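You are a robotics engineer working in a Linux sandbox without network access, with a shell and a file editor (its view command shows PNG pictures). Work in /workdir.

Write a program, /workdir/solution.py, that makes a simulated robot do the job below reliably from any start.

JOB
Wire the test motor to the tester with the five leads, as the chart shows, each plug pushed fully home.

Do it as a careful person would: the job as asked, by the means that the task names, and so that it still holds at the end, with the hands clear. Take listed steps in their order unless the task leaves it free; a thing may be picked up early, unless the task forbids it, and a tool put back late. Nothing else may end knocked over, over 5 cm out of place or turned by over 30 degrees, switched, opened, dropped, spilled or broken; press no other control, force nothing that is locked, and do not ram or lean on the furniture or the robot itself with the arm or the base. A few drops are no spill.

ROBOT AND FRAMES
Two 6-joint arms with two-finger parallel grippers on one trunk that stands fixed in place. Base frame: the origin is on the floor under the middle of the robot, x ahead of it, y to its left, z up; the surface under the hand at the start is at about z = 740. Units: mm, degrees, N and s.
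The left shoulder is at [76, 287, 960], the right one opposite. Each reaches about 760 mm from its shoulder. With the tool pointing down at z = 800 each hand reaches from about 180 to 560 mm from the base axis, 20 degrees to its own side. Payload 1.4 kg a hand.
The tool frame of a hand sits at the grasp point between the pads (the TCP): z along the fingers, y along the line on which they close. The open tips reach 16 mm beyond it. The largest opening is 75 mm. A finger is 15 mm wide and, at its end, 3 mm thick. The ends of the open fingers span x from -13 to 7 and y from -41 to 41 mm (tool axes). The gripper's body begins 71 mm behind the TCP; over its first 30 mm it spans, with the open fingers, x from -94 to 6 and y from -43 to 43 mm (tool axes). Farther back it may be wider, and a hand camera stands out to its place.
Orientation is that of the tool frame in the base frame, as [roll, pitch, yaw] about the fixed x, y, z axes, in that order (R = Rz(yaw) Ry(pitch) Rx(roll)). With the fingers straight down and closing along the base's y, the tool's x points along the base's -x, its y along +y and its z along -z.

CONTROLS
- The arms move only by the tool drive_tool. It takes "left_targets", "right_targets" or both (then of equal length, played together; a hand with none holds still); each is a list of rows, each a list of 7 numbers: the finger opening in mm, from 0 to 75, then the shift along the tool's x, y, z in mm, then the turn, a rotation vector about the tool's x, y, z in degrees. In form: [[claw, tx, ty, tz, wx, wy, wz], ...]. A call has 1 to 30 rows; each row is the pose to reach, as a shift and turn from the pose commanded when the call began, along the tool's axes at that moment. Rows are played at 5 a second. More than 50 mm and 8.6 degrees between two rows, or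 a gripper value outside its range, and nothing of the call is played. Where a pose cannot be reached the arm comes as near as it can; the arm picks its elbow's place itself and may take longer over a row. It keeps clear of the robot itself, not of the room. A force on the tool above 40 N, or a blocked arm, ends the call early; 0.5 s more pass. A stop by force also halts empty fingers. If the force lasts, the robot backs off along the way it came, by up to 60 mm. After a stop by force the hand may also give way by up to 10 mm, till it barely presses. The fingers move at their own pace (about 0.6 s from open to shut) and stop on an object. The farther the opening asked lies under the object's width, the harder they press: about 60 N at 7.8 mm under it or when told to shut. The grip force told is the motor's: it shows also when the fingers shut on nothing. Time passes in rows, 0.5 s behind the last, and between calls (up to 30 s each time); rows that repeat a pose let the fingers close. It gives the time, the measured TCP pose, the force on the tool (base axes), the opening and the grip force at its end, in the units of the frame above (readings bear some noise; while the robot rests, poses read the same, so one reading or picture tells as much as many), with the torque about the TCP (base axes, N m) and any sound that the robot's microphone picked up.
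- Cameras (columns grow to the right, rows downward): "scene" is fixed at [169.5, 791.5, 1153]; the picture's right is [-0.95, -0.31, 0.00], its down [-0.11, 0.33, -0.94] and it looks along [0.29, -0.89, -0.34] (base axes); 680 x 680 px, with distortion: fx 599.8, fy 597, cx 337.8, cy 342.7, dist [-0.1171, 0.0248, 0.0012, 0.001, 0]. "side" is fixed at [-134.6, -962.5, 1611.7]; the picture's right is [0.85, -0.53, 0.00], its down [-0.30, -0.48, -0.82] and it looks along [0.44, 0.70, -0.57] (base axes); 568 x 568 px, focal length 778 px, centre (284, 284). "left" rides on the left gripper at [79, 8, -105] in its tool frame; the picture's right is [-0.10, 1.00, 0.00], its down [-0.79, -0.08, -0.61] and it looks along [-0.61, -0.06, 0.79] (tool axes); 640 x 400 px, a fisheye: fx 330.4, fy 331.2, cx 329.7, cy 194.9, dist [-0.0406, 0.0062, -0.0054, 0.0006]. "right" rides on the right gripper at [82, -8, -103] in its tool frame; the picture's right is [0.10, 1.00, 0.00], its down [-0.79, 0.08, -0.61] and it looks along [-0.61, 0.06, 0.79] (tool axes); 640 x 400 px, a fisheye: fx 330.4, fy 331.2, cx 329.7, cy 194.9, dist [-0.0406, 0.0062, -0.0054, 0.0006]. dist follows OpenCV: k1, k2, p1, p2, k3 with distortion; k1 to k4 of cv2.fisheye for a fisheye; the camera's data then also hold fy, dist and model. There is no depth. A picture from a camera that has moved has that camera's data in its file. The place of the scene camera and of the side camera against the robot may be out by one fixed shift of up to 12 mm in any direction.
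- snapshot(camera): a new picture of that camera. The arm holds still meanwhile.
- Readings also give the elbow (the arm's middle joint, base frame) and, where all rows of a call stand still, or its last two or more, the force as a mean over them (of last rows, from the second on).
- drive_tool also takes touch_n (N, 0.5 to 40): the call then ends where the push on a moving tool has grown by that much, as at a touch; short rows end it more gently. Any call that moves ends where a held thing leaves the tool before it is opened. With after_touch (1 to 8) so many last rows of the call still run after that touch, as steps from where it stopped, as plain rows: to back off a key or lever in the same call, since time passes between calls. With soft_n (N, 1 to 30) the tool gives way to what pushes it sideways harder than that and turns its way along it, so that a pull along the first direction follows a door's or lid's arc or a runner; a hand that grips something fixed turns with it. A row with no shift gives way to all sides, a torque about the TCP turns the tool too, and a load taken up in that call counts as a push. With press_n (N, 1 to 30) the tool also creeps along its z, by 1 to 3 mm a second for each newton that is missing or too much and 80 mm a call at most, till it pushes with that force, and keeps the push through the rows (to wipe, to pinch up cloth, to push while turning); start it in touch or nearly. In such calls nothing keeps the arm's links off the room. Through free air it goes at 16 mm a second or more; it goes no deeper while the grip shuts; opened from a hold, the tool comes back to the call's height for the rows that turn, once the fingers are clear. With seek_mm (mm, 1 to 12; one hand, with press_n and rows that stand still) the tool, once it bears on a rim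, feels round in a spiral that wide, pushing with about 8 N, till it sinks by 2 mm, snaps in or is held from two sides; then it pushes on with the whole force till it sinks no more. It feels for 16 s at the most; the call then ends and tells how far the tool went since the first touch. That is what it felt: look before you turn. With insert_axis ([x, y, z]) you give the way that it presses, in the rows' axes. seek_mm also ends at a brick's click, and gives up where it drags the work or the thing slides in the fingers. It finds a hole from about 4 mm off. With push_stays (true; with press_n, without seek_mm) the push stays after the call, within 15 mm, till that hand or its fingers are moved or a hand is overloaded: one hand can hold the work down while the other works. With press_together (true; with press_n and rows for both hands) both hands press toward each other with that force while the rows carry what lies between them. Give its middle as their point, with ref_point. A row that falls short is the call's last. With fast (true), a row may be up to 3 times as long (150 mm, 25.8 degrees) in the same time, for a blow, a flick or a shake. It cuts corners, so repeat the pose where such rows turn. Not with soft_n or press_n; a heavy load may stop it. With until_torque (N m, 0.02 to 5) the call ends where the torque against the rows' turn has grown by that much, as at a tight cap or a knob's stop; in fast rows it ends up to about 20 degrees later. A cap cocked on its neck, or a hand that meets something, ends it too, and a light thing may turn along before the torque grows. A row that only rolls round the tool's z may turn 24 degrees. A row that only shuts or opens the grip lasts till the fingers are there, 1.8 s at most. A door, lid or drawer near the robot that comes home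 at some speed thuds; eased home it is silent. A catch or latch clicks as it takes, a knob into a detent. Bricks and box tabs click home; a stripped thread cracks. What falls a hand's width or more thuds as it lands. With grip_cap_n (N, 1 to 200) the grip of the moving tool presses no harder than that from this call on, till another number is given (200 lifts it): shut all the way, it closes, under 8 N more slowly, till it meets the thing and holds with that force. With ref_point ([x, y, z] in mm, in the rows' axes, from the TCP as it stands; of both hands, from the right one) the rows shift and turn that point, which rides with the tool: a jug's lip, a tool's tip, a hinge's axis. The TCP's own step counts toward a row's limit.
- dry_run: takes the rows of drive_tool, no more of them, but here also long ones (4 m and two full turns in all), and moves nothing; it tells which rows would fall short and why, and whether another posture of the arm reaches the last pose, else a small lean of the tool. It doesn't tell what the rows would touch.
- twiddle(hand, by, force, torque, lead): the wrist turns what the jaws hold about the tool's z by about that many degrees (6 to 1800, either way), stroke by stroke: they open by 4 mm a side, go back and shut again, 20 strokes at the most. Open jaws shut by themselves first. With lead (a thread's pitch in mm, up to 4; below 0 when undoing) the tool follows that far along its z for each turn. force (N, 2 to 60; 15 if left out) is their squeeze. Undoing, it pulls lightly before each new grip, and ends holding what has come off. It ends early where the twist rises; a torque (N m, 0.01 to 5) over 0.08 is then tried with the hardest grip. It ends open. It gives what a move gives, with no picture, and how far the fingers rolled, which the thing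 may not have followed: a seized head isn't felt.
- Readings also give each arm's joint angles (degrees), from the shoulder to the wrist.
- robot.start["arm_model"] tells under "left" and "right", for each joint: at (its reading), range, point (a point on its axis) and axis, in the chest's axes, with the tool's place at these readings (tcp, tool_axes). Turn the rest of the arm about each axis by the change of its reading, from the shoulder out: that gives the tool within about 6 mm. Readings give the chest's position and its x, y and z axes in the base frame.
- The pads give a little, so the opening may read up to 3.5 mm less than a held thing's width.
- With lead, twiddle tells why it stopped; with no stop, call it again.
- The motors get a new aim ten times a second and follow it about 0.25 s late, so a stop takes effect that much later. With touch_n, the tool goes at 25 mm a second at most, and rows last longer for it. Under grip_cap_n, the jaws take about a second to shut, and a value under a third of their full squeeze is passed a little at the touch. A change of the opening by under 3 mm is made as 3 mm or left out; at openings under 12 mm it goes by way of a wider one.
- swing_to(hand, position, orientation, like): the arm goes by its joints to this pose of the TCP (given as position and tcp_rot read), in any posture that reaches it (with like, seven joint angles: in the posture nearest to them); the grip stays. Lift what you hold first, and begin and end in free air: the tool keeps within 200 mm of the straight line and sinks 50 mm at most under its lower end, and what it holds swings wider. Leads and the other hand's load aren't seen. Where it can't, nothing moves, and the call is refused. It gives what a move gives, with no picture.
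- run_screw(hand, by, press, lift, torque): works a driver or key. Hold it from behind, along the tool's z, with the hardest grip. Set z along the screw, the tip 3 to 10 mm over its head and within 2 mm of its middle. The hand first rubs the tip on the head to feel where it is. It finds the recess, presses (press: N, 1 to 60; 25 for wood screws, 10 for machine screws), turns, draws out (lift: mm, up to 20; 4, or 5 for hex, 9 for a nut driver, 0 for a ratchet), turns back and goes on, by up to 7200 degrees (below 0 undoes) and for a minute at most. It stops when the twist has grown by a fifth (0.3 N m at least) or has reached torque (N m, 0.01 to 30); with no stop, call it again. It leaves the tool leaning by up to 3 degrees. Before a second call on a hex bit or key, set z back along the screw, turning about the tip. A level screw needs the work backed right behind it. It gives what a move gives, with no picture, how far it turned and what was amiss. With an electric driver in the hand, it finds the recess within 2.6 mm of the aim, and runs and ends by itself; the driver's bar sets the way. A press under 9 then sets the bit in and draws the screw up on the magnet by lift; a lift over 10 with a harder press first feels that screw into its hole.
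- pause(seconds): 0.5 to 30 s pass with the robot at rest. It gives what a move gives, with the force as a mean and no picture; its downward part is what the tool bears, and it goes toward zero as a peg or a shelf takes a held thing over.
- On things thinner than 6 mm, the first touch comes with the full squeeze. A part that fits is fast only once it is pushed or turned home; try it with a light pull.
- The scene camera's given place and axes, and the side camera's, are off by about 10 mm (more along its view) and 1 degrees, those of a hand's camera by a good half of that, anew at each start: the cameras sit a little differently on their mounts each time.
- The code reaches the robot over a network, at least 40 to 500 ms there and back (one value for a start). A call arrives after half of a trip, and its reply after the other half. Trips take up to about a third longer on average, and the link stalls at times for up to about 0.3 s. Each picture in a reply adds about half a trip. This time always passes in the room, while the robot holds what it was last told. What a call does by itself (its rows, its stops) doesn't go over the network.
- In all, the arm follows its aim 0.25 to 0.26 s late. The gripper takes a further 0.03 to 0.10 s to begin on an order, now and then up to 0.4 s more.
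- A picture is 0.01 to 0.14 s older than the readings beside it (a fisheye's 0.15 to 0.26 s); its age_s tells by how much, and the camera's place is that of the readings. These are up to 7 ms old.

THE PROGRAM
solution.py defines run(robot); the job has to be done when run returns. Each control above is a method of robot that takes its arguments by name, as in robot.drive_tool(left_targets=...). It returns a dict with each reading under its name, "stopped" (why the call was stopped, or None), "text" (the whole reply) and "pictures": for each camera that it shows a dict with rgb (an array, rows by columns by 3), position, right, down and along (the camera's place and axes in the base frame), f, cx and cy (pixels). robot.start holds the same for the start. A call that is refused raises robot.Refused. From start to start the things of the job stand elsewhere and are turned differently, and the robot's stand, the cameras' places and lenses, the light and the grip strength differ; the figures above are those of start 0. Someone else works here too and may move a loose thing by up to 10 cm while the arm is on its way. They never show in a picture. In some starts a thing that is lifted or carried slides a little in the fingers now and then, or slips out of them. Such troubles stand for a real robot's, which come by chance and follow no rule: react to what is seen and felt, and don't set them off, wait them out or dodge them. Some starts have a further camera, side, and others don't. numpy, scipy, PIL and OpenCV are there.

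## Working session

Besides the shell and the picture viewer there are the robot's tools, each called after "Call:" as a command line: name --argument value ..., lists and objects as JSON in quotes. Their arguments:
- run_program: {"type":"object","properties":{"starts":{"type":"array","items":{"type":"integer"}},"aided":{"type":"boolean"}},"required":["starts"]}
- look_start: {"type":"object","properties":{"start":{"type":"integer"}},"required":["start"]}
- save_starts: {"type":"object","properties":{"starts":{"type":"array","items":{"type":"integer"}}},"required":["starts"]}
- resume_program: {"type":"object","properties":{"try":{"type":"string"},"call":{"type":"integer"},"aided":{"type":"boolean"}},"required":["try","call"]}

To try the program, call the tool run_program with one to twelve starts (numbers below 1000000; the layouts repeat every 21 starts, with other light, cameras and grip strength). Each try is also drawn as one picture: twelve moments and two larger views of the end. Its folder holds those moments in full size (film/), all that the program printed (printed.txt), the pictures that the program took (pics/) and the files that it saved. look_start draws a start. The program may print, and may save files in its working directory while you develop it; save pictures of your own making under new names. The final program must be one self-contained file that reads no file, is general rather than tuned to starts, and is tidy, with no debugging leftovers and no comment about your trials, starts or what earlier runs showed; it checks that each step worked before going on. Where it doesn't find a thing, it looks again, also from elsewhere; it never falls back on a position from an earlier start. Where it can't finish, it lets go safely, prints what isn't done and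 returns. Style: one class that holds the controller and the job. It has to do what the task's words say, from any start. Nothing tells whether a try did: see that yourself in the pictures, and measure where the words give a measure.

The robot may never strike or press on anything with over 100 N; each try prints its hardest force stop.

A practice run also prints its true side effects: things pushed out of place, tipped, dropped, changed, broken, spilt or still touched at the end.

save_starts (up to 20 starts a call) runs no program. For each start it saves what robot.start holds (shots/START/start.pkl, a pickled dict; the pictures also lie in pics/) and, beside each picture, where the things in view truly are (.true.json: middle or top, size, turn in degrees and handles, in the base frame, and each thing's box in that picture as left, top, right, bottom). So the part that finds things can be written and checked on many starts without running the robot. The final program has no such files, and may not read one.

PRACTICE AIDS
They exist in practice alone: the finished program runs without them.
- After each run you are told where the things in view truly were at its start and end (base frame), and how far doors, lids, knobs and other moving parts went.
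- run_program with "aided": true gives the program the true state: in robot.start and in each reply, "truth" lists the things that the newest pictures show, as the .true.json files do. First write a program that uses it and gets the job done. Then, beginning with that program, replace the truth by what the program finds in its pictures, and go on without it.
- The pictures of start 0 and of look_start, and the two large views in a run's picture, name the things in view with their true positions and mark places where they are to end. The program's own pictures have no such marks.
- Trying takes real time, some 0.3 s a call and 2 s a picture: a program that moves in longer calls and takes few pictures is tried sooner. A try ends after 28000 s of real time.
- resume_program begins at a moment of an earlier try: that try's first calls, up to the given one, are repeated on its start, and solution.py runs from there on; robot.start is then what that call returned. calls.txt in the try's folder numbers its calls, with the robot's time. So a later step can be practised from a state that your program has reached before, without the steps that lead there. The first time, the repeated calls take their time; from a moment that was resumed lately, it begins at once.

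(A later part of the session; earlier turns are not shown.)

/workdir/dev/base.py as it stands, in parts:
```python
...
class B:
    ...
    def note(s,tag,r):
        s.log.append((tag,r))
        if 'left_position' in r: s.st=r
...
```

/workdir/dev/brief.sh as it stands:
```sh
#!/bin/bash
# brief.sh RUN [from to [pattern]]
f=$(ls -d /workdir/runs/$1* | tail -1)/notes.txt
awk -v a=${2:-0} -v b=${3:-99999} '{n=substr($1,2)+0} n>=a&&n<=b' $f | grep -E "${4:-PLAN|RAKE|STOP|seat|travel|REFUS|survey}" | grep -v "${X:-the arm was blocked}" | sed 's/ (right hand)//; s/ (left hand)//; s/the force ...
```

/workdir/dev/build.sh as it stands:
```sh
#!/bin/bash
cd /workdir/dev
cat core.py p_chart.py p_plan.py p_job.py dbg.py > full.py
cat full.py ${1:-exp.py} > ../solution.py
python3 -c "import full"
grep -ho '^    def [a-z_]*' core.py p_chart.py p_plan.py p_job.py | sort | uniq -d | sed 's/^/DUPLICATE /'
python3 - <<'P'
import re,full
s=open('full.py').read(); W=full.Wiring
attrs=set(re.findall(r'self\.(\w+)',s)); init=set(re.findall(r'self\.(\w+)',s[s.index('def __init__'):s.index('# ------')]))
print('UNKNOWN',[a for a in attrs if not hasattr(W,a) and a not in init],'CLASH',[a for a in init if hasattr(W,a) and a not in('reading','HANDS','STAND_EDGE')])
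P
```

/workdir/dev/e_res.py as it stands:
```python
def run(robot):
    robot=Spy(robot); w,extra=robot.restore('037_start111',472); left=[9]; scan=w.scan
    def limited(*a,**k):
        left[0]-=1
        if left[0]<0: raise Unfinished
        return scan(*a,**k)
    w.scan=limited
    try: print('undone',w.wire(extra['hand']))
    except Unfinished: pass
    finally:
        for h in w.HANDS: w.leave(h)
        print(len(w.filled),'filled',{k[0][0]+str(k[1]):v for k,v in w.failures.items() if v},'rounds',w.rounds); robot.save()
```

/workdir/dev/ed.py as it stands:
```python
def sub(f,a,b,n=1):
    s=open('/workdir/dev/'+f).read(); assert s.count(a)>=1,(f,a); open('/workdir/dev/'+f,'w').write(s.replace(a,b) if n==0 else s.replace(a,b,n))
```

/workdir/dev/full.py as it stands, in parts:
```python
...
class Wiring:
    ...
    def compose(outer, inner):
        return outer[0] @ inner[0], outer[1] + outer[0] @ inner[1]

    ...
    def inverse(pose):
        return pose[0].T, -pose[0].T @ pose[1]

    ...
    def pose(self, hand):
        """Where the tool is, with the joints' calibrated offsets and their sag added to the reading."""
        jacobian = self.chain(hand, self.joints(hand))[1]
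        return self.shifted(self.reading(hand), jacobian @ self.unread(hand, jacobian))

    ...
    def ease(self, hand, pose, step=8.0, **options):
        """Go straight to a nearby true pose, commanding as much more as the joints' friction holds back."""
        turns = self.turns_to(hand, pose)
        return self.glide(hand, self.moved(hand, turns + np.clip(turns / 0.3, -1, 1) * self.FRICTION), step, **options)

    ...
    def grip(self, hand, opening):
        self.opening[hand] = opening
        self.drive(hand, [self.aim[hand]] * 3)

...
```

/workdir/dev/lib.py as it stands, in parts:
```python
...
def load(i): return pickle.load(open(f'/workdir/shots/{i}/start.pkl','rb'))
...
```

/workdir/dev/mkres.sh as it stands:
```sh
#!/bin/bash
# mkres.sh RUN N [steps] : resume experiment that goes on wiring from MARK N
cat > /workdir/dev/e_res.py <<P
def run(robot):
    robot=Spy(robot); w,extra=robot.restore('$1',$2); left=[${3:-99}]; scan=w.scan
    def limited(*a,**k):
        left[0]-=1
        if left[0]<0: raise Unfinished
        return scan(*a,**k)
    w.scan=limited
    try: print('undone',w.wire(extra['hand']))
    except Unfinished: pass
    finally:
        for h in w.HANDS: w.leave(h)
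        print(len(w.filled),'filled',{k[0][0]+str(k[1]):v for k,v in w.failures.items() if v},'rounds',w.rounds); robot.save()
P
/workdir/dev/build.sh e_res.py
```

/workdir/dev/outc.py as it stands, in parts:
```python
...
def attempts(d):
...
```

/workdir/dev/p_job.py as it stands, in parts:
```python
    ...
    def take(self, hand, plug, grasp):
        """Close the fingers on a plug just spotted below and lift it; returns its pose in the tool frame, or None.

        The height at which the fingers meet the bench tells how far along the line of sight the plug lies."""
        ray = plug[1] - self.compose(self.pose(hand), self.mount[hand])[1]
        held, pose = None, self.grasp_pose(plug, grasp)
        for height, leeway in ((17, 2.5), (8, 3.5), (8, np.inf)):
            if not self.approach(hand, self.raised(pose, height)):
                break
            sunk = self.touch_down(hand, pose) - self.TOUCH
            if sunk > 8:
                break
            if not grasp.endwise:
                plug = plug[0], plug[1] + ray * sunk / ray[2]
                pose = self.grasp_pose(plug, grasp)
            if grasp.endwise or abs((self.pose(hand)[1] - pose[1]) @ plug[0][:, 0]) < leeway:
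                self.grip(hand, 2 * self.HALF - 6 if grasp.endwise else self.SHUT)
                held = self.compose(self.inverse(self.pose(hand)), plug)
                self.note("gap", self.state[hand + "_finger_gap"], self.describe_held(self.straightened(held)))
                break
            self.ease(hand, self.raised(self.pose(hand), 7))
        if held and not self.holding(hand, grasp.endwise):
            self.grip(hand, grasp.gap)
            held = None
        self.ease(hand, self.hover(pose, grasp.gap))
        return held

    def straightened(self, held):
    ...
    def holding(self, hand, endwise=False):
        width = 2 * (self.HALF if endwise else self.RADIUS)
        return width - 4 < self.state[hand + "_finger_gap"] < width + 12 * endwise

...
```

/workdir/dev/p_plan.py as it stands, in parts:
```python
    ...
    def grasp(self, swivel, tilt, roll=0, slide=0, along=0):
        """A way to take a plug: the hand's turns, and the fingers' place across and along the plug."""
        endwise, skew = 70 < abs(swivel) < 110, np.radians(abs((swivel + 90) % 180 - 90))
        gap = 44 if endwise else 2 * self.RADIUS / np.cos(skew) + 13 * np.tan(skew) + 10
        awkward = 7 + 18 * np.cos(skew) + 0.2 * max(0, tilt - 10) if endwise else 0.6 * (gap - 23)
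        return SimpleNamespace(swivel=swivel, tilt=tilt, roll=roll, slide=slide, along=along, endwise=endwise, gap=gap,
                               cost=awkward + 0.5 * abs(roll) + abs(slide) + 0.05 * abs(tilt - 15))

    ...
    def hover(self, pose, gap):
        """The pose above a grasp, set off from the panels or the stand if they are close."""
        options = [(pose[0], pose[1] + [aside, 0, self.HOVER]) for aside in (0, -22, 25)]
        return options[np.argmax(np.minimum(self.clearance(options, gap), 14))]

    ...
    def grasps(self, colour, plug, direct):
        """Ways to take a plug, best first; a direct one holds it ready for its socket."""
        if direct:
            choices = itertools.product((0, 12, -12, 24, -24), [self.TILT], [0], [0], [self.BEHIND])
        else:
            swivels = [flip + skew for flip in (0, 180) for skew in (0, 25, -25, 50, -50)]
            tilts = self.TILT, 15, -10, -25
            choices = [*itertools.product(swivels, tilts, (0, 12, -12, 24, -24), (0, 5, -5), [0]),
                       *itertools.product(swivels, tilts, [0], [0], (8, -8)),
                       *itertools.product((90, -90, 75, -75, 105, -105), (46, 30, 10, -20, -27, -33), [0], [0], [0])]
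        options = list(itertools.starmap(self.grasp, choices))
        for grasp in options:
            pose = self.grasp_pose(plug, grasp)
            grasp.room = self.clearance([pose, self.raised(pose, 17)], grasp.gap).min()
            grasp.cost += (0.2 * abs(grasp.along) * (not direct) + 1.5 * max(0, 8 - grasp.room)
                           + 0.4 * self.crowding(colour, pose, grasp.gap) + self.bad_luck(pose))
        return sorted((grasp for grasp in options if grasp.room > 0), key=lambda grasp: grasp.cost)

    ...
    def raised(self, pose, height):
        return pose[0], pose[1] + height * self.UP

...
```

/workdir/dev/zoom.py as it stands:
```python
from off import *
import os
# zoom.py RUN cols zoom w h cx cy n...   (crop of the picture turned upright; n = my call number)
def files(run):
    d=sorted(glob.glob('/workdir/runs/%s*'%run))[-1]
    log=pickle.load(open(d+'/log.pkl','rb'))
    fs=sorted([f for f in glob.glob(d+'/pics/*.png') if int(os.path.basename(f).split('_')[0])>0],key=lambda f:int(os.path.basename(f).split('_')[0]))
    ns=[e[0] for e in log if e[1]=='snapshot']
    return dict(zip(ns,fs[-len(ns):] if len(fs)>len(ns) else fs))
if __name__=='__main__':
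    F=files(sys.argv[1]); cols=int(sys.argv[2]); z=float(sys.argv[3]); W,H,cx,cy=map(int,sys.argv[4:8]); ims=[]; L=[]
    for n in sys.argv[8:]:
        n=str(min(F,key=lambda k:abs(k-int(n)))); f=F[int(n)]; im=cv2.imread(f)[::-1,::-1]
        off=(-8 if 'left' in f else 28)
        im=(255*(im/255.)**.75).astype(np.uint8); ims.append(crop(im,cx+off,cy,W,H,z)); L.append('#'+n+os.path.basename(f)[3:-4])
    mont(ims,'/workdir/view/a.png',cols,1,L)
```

```bash
cd /workdir/dev; W=130 ./brief.sh 040_start152 197 318 "PLAN yellow \(motor|spot|down|gap|STOP|travel" | sed -n '1,6p;14,30p'; echo; W=125 ./brief.sh 040_start161 0 1900 "PLAN|TUG|SNAG| gap|pinch|STOP" | sed 's/ 746.5//; s/\(\.[0-9]\)[0-9]\+/\1/g' | awk '/PLAN/{printf "\n%s",$0; next} {printf " |%s",substr($0,index($0," "),32)}' | cut -c1-165 | head -64
```

```text
#197 PLAN yellow (motor 2) right {0 15 0 0 -8 0 23 4.5 8.7} (([ 350.8 -411.7 746.5]) (-53.02799806298718)) False
#201 spot 0.74 0.72 92 (366 -318 748 y-56 p-0.1) T(378 -325 747 t90) 0
#204 down 1.5 [-3.8 -0.6 2. -0. 0.9 -0.1] [-3.9 0.3 5.2]
#205 gap 11.6 [ 9.6 0. 10.5] [ 0. 26.5]
#213 down -1.5 [ 0.1 -0.1 1.3 -0.1 -0.1 0.1] [-0.8 -0.6 4.8]
#223 spot 0.77 0.78 60 (259 109 748 y107 p1.4) T(271 103 747 t90) 0
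#298 PLAN yellow (motor 2) right {0 15 24 5 0 0 23 17 9.6} (([ 290.8 -386.4 746.5]) (-79.13521571205314)) False
#302 spot 0.75 0.83 110 (413 -250 745 y-77 p-0.5) T(421 -255 746 t90) 0
#306 down 1.5 [-1.5 -0.6 1.9 -0.1 0.3 0.1] [-4.6 -1.2 4.6]
#307 gap 10.5 [5.8 0. 1. ] [ 0. 26.]
#312 STOP right row 7: force at 40 N 
#313 down 4.5 [ 7.5 0.5 9.2 0.4 -2.1 0.5] [-2 2.7 8.8]


#60 PLAN brown (motor 1) right {0 15 24 5 0 0 23 25.6 2.3} (([ 448.4 -330.7]) (-81.1)) False | STOP right row 2: the held thin | gap 3.4 [ 7.2 0. -1.6] [ 0. 26.
#96 PLAN brown (motor 1) right {180 15 -24 -5 0 0 23 23 4} (([ 468.4 -390.4]) (-86.3)) False | STOP right row 1: force at 40 N | gap 10.6 [ 8.2 0. -1.7] [180. -
#141 PLAN brown (motor 1) right {180 15 -24 -5 0 0 23 24.8 2.8} (([ 468.4 -391.1]) (-85.8)) False | gap 9.9 [6. 0. 1.1] [180. -26.1 | STOP right row 3: the held thin
#184 PLAN brown (motor 1) right {180 15 -24 -5 0 0 23 24.8 2.8} (([ 468.4 -390.9]) (-85.0)) False | gap 9.9 [6.4 0. 1.1] [180. -26. | STOP right row 4: the held thin
#229 PLAN brown (motor 1) right {180 15 -24 -5 0 0 23 25.3 2.4} (([ 468.4 -391.5]) (-85.5)) False | gap 9.7 [6. 0. 1.5] [180. -26.1 | STOP right row 4: the held thin
#274 PLAN brown (motor 1) right {180 15 -24 -5 0 0 23 28.3 0.5} (([ 468.4 -391.5]) (-84.8)) False | gap 9.7 [5.5 0. 1.2] [180. -26. | STOP right row 3: the held thin
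#317 PLAN brown (motor 1) right {90 46 0 0 0 1 44 26.1 1.1} (([ 468.4 -391.1]) (-85.3)) False | gap 27 [-0.9 0. -8.6] [180. -85
#362 PLAN green (tester 2) left {-25 41 -12 0 0 0 30.4 11.7 10} (([468.4 128.5]) (88.8)) False | gap 11.8 [1.9 0. 2.7] [0. 5.6] | SNAGGED [yellow]
#413 PLAN yellow (tester 4) right {0 41 0 0 -8.7 0 23 10.1 21} None False | gap 11.8 [10.6 0. 4.6] [ 0. -0.
#464 PLAN blue (motor 0) right {0 41 0 0 -8.7 0 23 1.3 20.8} None False | gap 11.6 [9.7 0. 4.9] [ 0. -0.1
#519 PLAN green (motor 4) right {0 41 0 0 -8.7 0 23 1.3 11} None True | gap 11.6 [11.1 0. 4.7] [ 0. -0.
#571 PLAN brown (tester 0) left {-24 41 0 0 -8.7 0 30 15.1 20.9} None False | gap 11.6 [7.8 0. 4.6] [ 0. -0.2
#619 PLAN yellow (motor 2) right {0 41 0 0 -8.7 0 23 1.3 22.1} None False | gap 11.6 [9.8 0. 4.8] [ 0. -0.2
#670 PLAN green (tester 2) right {0 41 0 0 -8.7 0 23 1.3 21.5} None False | gap 11.6 [9.8 0. 5.1] [ 0. -0.1
#733 PLAN blue (tester 1) right {12 41 0 0 -8.7 0 26.1 3.1 15.3} None False | gap 11.6 [9.6 0. 5.1] [ 0. -0.1
#780 PLAN blue (tester 1) right {12 41 0 0 -8.7 0 26.1 9.2 18.4} None False | gap 11.6 [9.3 0. 4.5] [ 0. -0.3
#835 PLAN brown (motor 1) right {50 41 12 0 0 0 45.7 63.3 0} (([ 448.4 -374.2]) (-63.2)) False | gap 12.9 [-2.6 0. -0.4] [ 0. 14 | STOP right row 7: force at 40 N | 
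#877 PLAN brown (motor 1) right {50 41 0 0 0 0 45.7 57.4 4.4} (([ 448.4 -379.6]) (-55.3)) False
#881 PLAN brown (motor 1) right {-25 41 12 0 0 0 30.4 41.9 1.3} (([ 468.4 -377.3]) (-43.2)) False
#884 PLAN brown (motor 1) right {25 41 0 5 0 0 30.4 51 2.3} (([ 448.4 -381.3]) (-57.0)) False | gap 14.2 [-4.9 0. 5.5] [0. 0.2] | STOP right None ["row 1 (row 1: | T
#1081 PLAN red (motor 3) right {0 41 0 0 -8.7 0 23 1.3 21.8} None False | gap 11.6 [8.8 0. 4.7] [ 0. -0.1 | TUG brown [ 486.3 -204.7 746.3]
#1186 PLAN brown (motor 1) right {180 -10 0 0 -8 0 23 23.7 14.3} (([ 468.4 -104.5]) (-48.7)) False | gap 12 [-2.8 0. 0.9] [180. -51.
#1232 PLAN brown (motor 1) right {0 41 0 0 -8.7 0 23 10.1 17.7} None False | gap 11.6 [10.5 0. 4.4] [ 0. -0. | TUG red None (left ([328.2 95.5 | pinch 3 17.5 4.4 349
#1376 PLAN red (tester 3) right {0 41 0 0 -8.7 0 23 4.9 22.1} None False
#1380 PLAN red (tester 3) right {0 41 0 0 -8.7 0 23 11.3 21.8} None False
#1383 PLAN red (tester 3) right {0 41 0 0 -8.7 0 23 16.5 30.5} None False | gap 6.3 [9.3 0. 4.5] [ 0. -0.1] | TUG red None (right ([324. 70.6 | pinch 2.7 21.5 -1.8 2
#1557 PLAN red (tester 3) right {0 41 0 0 -8.7 0 23 4.1 21.5} None False | gap 11.8 [9.5 0. 4.6] [ 0. -0.5 | SNAGGED [blue]
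#1580 PLAN red (tester 3) right {0 41 0 0 -8.7 0 23 4.2 21.3} None False | gap 3.4 [6.4 0. 8.1] [ 0. -0.3] | TUG red [343.8 -26.9 746.9] (ri | pinch 3 20.5 -3.6 282 
#1643 PLAN red (tester 3) right {0 41 0 0 -8.7 0 23 4.9 21.9} None False | gap 11.8 [11. 0. 4.3] [ 0. -0.]
#1686 PLAN red (tester 3) right {0 41 0 0 -8.7 0 23 4.5 21.6} None False | gap 11.8 [12.4 0. 4.7] [0. 0.4]
#1764 PLAN red (tester 3) left {180 15 0 0 0 0 23 1.6 32.4} (([ 328.4 -132.3]) (57.8)) False | gap 11.8 [0.6 0. 5.7] [180. -26
#1796 PLAN red (tester 3) right {0 41 0 0 -8.7 0 23 1.9 21.7} None False | gap 11.6 [10.4 0. 4.9] [ 0. -0.
```

```bash
cd /workdir/dev; W=150 ./brief.sh 040_start161 60 150 "spot|down|gap|STOP|travel" | cut -c1-140;  W=150 ./brief.sh 040_start161 317 362 "spot|down|gap|STOP|travel"| cut -c1-140; python3 zoom.py 040_start161 3 1.3 340 260 320 240 64 100 145 153 321 332
```

```text
#64 spot 0.68 0.85 82 (528 -335 743 y-83 p-0.6) T(522 -330 746 t90) 0
#68 down -1.5 [-0.8 -0.1 1.3 0. 0.1 -0. ] [-2.7 0.1 3]
#69 STOP right row 2: the held thing left the tool
#69 gap 3.4 [ 7.2 0. -1.6] [ 0. 26.2]
#100 spot 0.68 0.95 60 (527 -331 743 y-86 p0.3) T(522 -331 746 t90) 0
#104 down -1.5 [-0.6 -0.5 1.5 0. 0.1 -0. ] [-2.9 -0.1 3.2]
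#105 STOP right row 1: force at 40 N 
#105 gap 10.6 [ 8.2 0. -1.7] [180. -26.2]
#113 down -1.5 [ 1.5 -0.9 -2.2 -0.3 -0.3 0. ] [-2.3 0.9 3.8]
#145 spot 0.68 0.90 57 (528 -331 743 y-86 p0.1) T(522 -331 746 t90) 0
#148 down 1.5 [-1.4 -0.5 1.6 0. 0.4 -0. ] [-0.3 -0.7 2.6]
#149 gap 9.9 [6. 0. 1.1] [180. -26.1]
#150 STOP right row 3: the held thing left the tool
#321 spot 0.63 0.92 86 (533 -333 744 y-84 p-0.1) T(523 -331 746 t90) 0
#324 down 1.5 [ 1.9 -1.6 6.7 -0.2 -0.5 -0.3] [-2.7 -0.3 3]
#325 gap 27 [-0.9 0. -8.6] [180. -85.]
#336 down -10.5 [-0.1 0.9 -9.2 0. -0. 0. ] [-2.6 -1.3 5.7]
```

View /workdir/view/a.png

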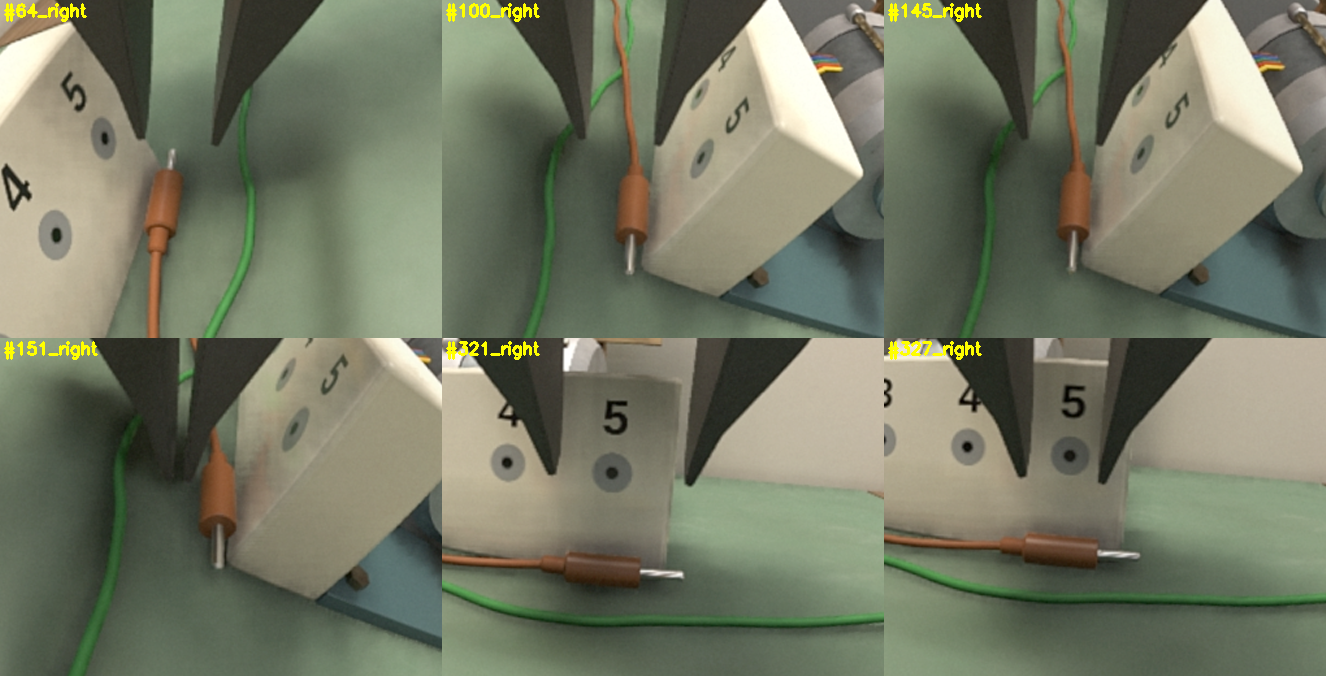

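```bash
cd /workdir/dev; cat > t57.py <<'E'
from outc import *
import numpy as np
T=defaultdict(list)
for r in ('029','030','031','032','033','037','040'):
  for d in sorted(glob.glob('/workdir/runs/%s_*'%r)):
    try: A=list(attempts(d))
    except Exception: continue
    for a in A:
        if ' None ' in a[0]: continue
        s=''.join(a); g=re.search(r' gap ([-0-9.]+)',s)
        v=[float(x) for x in re.search(r'\{(.*?)\}',a[0])[1].split()]
        if not g and ' down ' not in s: continue
        key=('end%d'%v[1] if v[5] else 'roll%d'%abs(v[2])+(' skew%d'%abs((v[0]+90)%180-90)))
        T[key].append(('-' if not g else g[1]+('L' if 'held thing left' in s else ''))+('F' if 'force at' in s else ''))
for k,v in sorted(T.items()): print(k,len(v),' '.join(x for x in v if not re.fullmatch(r'11\.[4-9]',x))[:200])
E
python3 t57.py; grep -n "TOUCH\|SHUT\|HOVER" core.py; sed -n '/def ease/,/def travel/p;/def grip/,/^$/p' core.py
```

```text
end-20 8 28.8 28.8 29.1 29.0 29.3 28.9 29.0 28.9
end-27 1 28.9
end-33 17 28.8 28.8 28.9 29.1 29.3 29.0 28.9 28.7 29.3 29.0 29.0 28.9 28.7 29.2 29.1 29.1 29.1
end10 2 28.9 28.7
end46 5 29.0 29.7L 28.8 25.0 27.0
roll0 skew0 121 4.6 4.0 5.0 15.6 5.3 - - 11.3 11.3 - - 10.9 - - 12.1 12.1 12.0
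roll0 skew25 22 - - - 12.0 12.0 14.2
roll12 skew0 26 
roll12 skew25 6 11.3
roll12 skew50 2 11.0L 12.9L
roll24 skew0 41 11.2 10.9 10.1L 4.3 4.1 10.9 9.4 10.6 3.6 2.7L - 9.9 9.9 10.9 10.4 10.5 9.9 3.4L 10.6 9.9L 9.9L 9.7L 9.7L 10.7 - 4.5 3.6L
roll24 skew25 3 4.9 3.5 4.1
37:    TILT, HOVER = 41.0, 30.0
40:    TOUCH = 1.8  # how far above a grasp pose the hand reads when the bench bears it
44:    SHUT = 4.0  # an opening that grips a plug fully but cannot clamp a lead
    def ease(self, hand, pose, step=8.0, **options):
        """Go straight to a nearby true pose, commanding as much more as the joints' friction holds back."""
        turns = self.turns_to(hand, pose)
        return self.glide(hand, self.moved(hand, turns + np.clip(turns / 0.3, -1, 1) * self.FRICTION), step, **options)

    def travel(self, hand, goal, held=None):
    def grip(self, hand, opening):
        self.opening[hand] = opening
        self.drive(hand, [self.aim[hand]] * 3)
```

```bash
cd /workdir/dev; python3 - <<'E'
import pickle,numpy as np
np.set_printoptions(precision=0,suppress=True)
for run,lo,hi in(('040_start152',307,316),('040_start161',103,106),('040_start161',843,852)):
    for n,name,k,r,aim in pickle.load(open('/workdir/runs/%s/log.pkl'%run,'rb')):
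        if lo<=n<=hi and name!='snapshot': print(n,name[:5],len(k.get('right_targets',[])),np.array(r['right_position']),np.array(r['right_wrist_force']),r['right_finger_gap'],(r['stopped'] or '')[:70])
    print()
E
grep -h -B3 "force at" /workdir/runs/040_start153/notes.txt /workdir/runs/037_start132/notes.txt | cut -c1-130; python3 zoom.py 040_start152 3 0.7 640 400 320 200 296 302 309 317 319 323
```

```text
307 drive 3 [ 410. -248.  769.] [-3. -0.  3.] 10.5 
308 drive 8 [ 386. -249.  794.] [ 1.  0. -1.] 10.5 
310 drive 17 [ 284. -393.  794.] [0. 0. 0.] 10.5 
311 drive 4 [ 284. -393.  794.] [0. 0. 1.] 10.5 
312 drive 7 [ 285. -389.  771.] [-1.  1.  1.] 3.2 stopped in row 7 (right hand): the force on the tool passed its limit 
313 drive 4 [ 291. -392.  771.] [-2.  3.  9.] 3.1 
314 drive 4 [ 292. -390.  774.] [ 0. -0. -1.] 26.2 
315 drive 5 [ 282. -393.  791.] [-0. -0. -1.] 26.2 
316 drive 20 [ 242. -378.  955.] [-1.  1. -2.] 12.1 

103 drive 3 [ 512. -330.  759.] [-1. -1.  2.] 23.0 
104 drive 3 [ 512. -329.  759.] [-3. -0.  3.] 23.0 
105 drive 3 [ 516. -329.  765.] [-2. -1.  0.] 10.6 stopped in row 1 (right hand): the force on the tool passed its limit 
106 drive 7 [ 491. -329.  782.] [ 1.  0. -1.] 3.0 

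843 drive 3 [ 501. -315.  759.] [-9. -4. 12.] 12.9 
844 drive 8 [ 496. -320.  764.] [-8. -0.  8.] 11.4 stopped in row 7 (right hand): the force on the tool passed its limit 
846 drive 13 [ 478. -300.  840.] [ 1.  0. -0.] 4.6 stopped in row 6 (right hand): the held thing left the tool; the comma
847 drive 18 [ 449. -282.  757.] [ 0. -1.  2.] 4.6 
848 drive 4 [ 451. -283.  758.] [0. 1. 1.] 4.6 
849 drive 4 [ 452. -283.  755.] [-0.  1.  0.] 4.6 
850 drive 3 [ 451. -284.  753.] [-1.  0.  3.] 4.6 
851 drive 4 [ 452. -276.  758.] [ 1.  0. -2.] 45.2 
852 drive 6 [ 452. -284.  783.] [-0.  1. -2.] 45.2 
```

View /workdir/view/a.png

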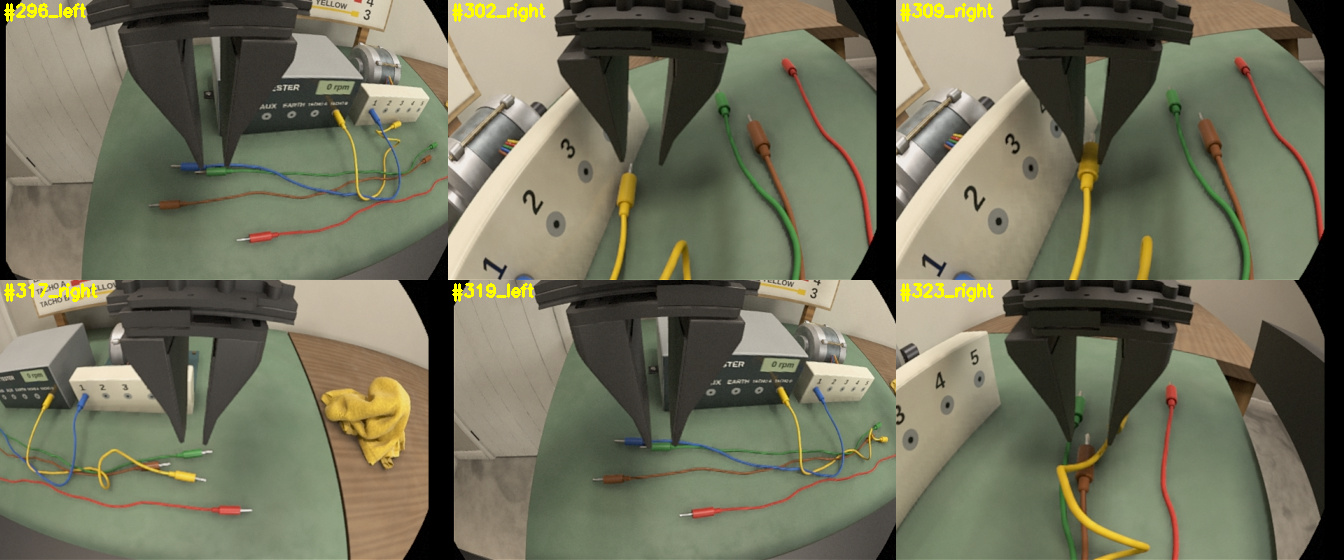

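```bash
cd /workdir/dev; python3 - <<'E'
from ed import sub
sub('p_job.py','''                self.grip(hand, 2 * self.HALF - 6 if grasp.endwise else self.SHUT)
                held = self.compose(self.inverse(self.pose(hand)), plug)
''','''                self.close_on_plug(hand, grasp)
                held = self.compose(self.inverse(self.pose(hand)), plug)
''')
sub('p_job.py','''        if held and not self.holding(hand, grasp.endwise):
            self.grip(hand, grasp.gap)
            held = None
        self.ease(hand, self.hover(pose, grasp.gap))
        return held
''','''        above = self.hover(pose, grasp.gap)
        if held and not self.holding(hand, grasp.endwise):
            self.grip(hand, grasp.gap)
        elif held and grasp.roll:
            self.ease(hand, self.raised(above, 3 - self.HOVER))
        self.ease(hand, above)
        self.note("lifted", self.state[hand + "_finger_gap"], only=bool(grasp.roll))
        return held if self.holding(hand, grasp.endwise) else None

    def close_on_plug(self, hand, grasp):
        """Shut the fingers. A hand that leans sideways sinks halfway through, so that its higher finger gets a hold."""
        if grasp.roll:
            self.grip(hand, 15 + grasp.gap - 23)
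            self.ease(hand, self.raised(self.pose(hand), -0.2 * abs(grasp.roll)))
        self.grip(hand, 2 * self.HALF - 6 if grasp.endwise else self.SHUT)
''')
sub('p_job.py','15 + grasp.gap - 23','grasp.gap - 8')
sub('p_plan.py','(0, 12, -12, 24, -24), (0, 5, -5), [0])','(0, 12, -12, 18, -18, 24, -24), (0, 5, -5), [0])')
E
grep -n "MARK" /workdir/runs/040_start161/notes.txt | head -3; ./mkres.sh 040_start161 56 3
```

```text
6:#36 MARK left
13:#71 MARK right
21:#115 MARK right
UNKNOWN [] CLASH []
```

```bash
cd /workdir/dev; ./mkres.sh 040_start161 36 3
```

```text
UNKNOWN [] CLASH []
```

Call:
resume_program --try "040_start161" --call 36 --aided true

```text
start 161: the program ran to its end; ended at 344 s after 152 calls; force stops 0; side effects: none; picture: runs/041_start161/film.png
truly, at the start (base frame, mm): brown lead middle [462.0, -63.0, 743.0]; brown plug middle [414.0, 206.0, 746.0], turned -1.0 degrees; brown plug middle [522.0, -330.0, 746.0], turned -177.0 degrees; blue lead middle [292.0, -169.0, 742.0]; blue plug middle [282.0, 105.0, 746.0], turned -12.0 degrees; blue plug middle [302.0, -442.0, 746.0], turned -162.0 degrees; green lead middle [495.0, -198.0, 742.0]; green plug middle [499.0, 76.0, 746.0], turned -7.0 degrees; green plug middle [491.0, -472.0, 746.0], turned -165.0 degrees; red lead middle [319.0, 21.0, 742.0]; red plug middle [286.0, 293.0, 746.0], turned -37.0 degrees; red plug middle [352.0, -251.0, 746.0], turned -137.0 degrees; yellow lead middle [371.0, -144.0, 742.0]; yellow plug middle [368.0, 130.0, 746.0], turned -162.0 degrees; yellow plug middle [373.0, -418.0, 746.0], turned -11.0 degrees
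truly, at the end (base frame, mm): brown lead middle [439.0, -120.0, 742.0]; brown plug middle [421.0, 152.0, 747.0], turned 4.0 degrees; brown plug middle [460.0, -391.0, 746.0], turned -5.0 degrees; blue lead middle [292.0, -169.0, 742.0]; blue plug middle [282.0, 105.0, 746.0], turned -12.0 degrees; blue plug middle [302.0, -442.0, 746.0], turned -162.0 degrees; green lead middle [448.0, -172.0, 750.0]; green plug middle [519.0, 35.0, 785.0], turned -82.0 degrees; green plug middle [482.0, -440.0, 747.0], turned 8.0 degrees; red lead middle [319.0, 21.0, 742.0]; red plug middle [286.0, 293.0, 746.0], turned -37.0 degrees; red plug middle [352.0, -251.0, 746.0], turned -137.0 degrees; yellow lead middle [371.0, -144.0, 742.0]; yellow plug middle [368.0, 130.0, 746.0], turned -162.0 degrees; yellow plug middle [373.0, -418.0, 746.0], turned -11.0 degrees; yellow t-shirt middle [525.0, -736.0, 775.0], its own corners (two of the hem, then the upper outer ends) [[530.0, -656.0, 742.0], [548.0, -732.0, 741.0], [427.0, -753.0, 741.0], [598.0, -676.0, 743.0]], the middle of its top edge [472.0, -828.0, 742.0], 17% lying open
1 filled {} rounds 1
```

```bash
cd /workdir/dev; W=130 ./brief.sh 041_start161 0 1000 "PLAN|spot|down|gap|STOP|lifted|seat" | head -24
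```

```text
#60 PLAN brown (motor 1) right {0 15 24 5 0 0 23 21.5 5} (([ 468.4 -390.1 746.5]) (-82.62818201756403)) False
#64 spot 0.69 0.85 80 (528 -336 743 y-83 p-0.4) T(522 -330 746 t90) 0
#69 down -1.5 [-0.9 -0.1 1.2 -0.1 0.2 0.1] [-2.7 0.6 4]
#72 gap 11.6 [4.5 0. 3.7] [ 0. 26.]
#74 lifted 11.6
#82 down -1.5 [-0.4 -0.3 0.6 -0.1 0.2 -0.1] [-1.2 1.4 3]
#108 PLAN green (tester 2) right {0 15 -18 0 0 0 23 9 10.1} (([468.4 8.4 746.5]) (88.85779680948356)) False
#112 spot 0.68 0.90 88 (511 74 742 y89 p-0.4) T(499 76 746 t90) 0
#116 down -1.5 [ 1.2 1.6 1.4 0.4 -0.4 -0. ] [-0.5 0 3.1]
#119 gap 11.6 [1.3 0. 4.8] [ 0. 25.5]
#121 lifted 11.6
#130 down -4.5 [ 1.1 1.7 0.9 0.4 -0.5 0.1] [-0.4 -0.3 3.1]
#157 PLAN green (tester 2) right {0 41 0 0 -8.7 0 23 1.3 22} None False
#161 spot 0.70 0.84 43 (469 18 744 y85 p1.7) T(461 17 746 t90) 0
#167 down -7.5 [ 3.4 1.4 0.1 0.5 -0.9 -0.1] [-2.1 -2 4.2]
#168 gap 11.6 [12.4 0. 4.5] [ 0. -0.6]
#186 seat (tester 2) green 30 9 0.70 0 (527 31 785 y-0 p0) T(519 35 785 t90)
```

```bash
cd /workdir/dev; grep " scan " /workdir/runs/040_start161/notes.txt | awk '{n=substr($1,2)+0} n>800' | sed -E 's/\.0\b//g' | cut -c1-190 | head -14; python3 zoom.py 040_start161 3 0.7 640 400 320 200 1078 1080 1184 1186 1270 1272 1380 1386 1561
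```

```text
#835 scan 12 brown 2.64 (518 -316 746 y-63 p-0.3) T(511 -313 747 t90) red 2.53 (315 -238 746 y-60 p0.2) T(315 -239 747 t90)
#877 scan 12 brown 2.60 (513 -321 746 y-55 p-0.3) T(507 -320 747 t90) red 2.49 (315 -238 746 y-59 p0.2) T(315 -239 747 t90)
#930 scan 12 brown 2.62 (504 -326 746 y-51 p-0.2) T(499 -325 747 t90) red 2.49 (316 -238 746 y-58 p-0.1) T(315 -239 747 t90)
#1007 scan 12 brown 2.60 (505 -327 746 y-51 p-0.3) T(499 -325 747 t90) red 2.46 (314 -239 746 y-61 p0.3) T(315 -239 747 t90)
#1044 scan 12 brown 2.64 (488 -206 746 y-48 p-0.2) T(481 -204 747 t90) red 2.45 (318 -240 746 y-59 p0.1) T(315 -239 747 t90)
#1081 scan 12 brown 2.69 (488 -206 746 y-49 p-0) T(481 -204 747 t90) red 2.48 (316 -243 746 y-60 p-0.1) T(316 -244 747 t90)
#1132 scan 12 brown 2.71 (488 -206 746 y-47 p-0.2) T(481 -204 747 t90)
#1157 scan 12 brown 2.68 (488 -206 746 y-48 p-0.2) T(481 -204 747 t90) red 1.71 (518 -272 747 y-13 p-0.2) T(519 -282 785 t90)
#1186 scan 12 brown 2.71 (488 -206 746 y-49 p-0.1) T(481 -204 747 t90) red 1.77 (515 -272 747 y-13 p-0) T(519 -282 785 t90)
#1232 scan 12 brown 2.61 (489 -107 747 y-15 p-0.3) T(482 -104 747 t90) red 1.66 (369 -144 747 y-69 p-0) T(519 -282 785 t90)
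#1283 scan 12 red 1.87 (528 -278 746 y4 p-0.1) T(519 -282 785 t90)
#1341 scan 12 red 1.61 (519 -273 746 y-10 p-0.1) T(519 -282 785 t90)
#1376 scan 12 red 1.57 (365 -148 747 y94 p-0.1) T(519 -282 785 t90)
#1426 scan 12
```

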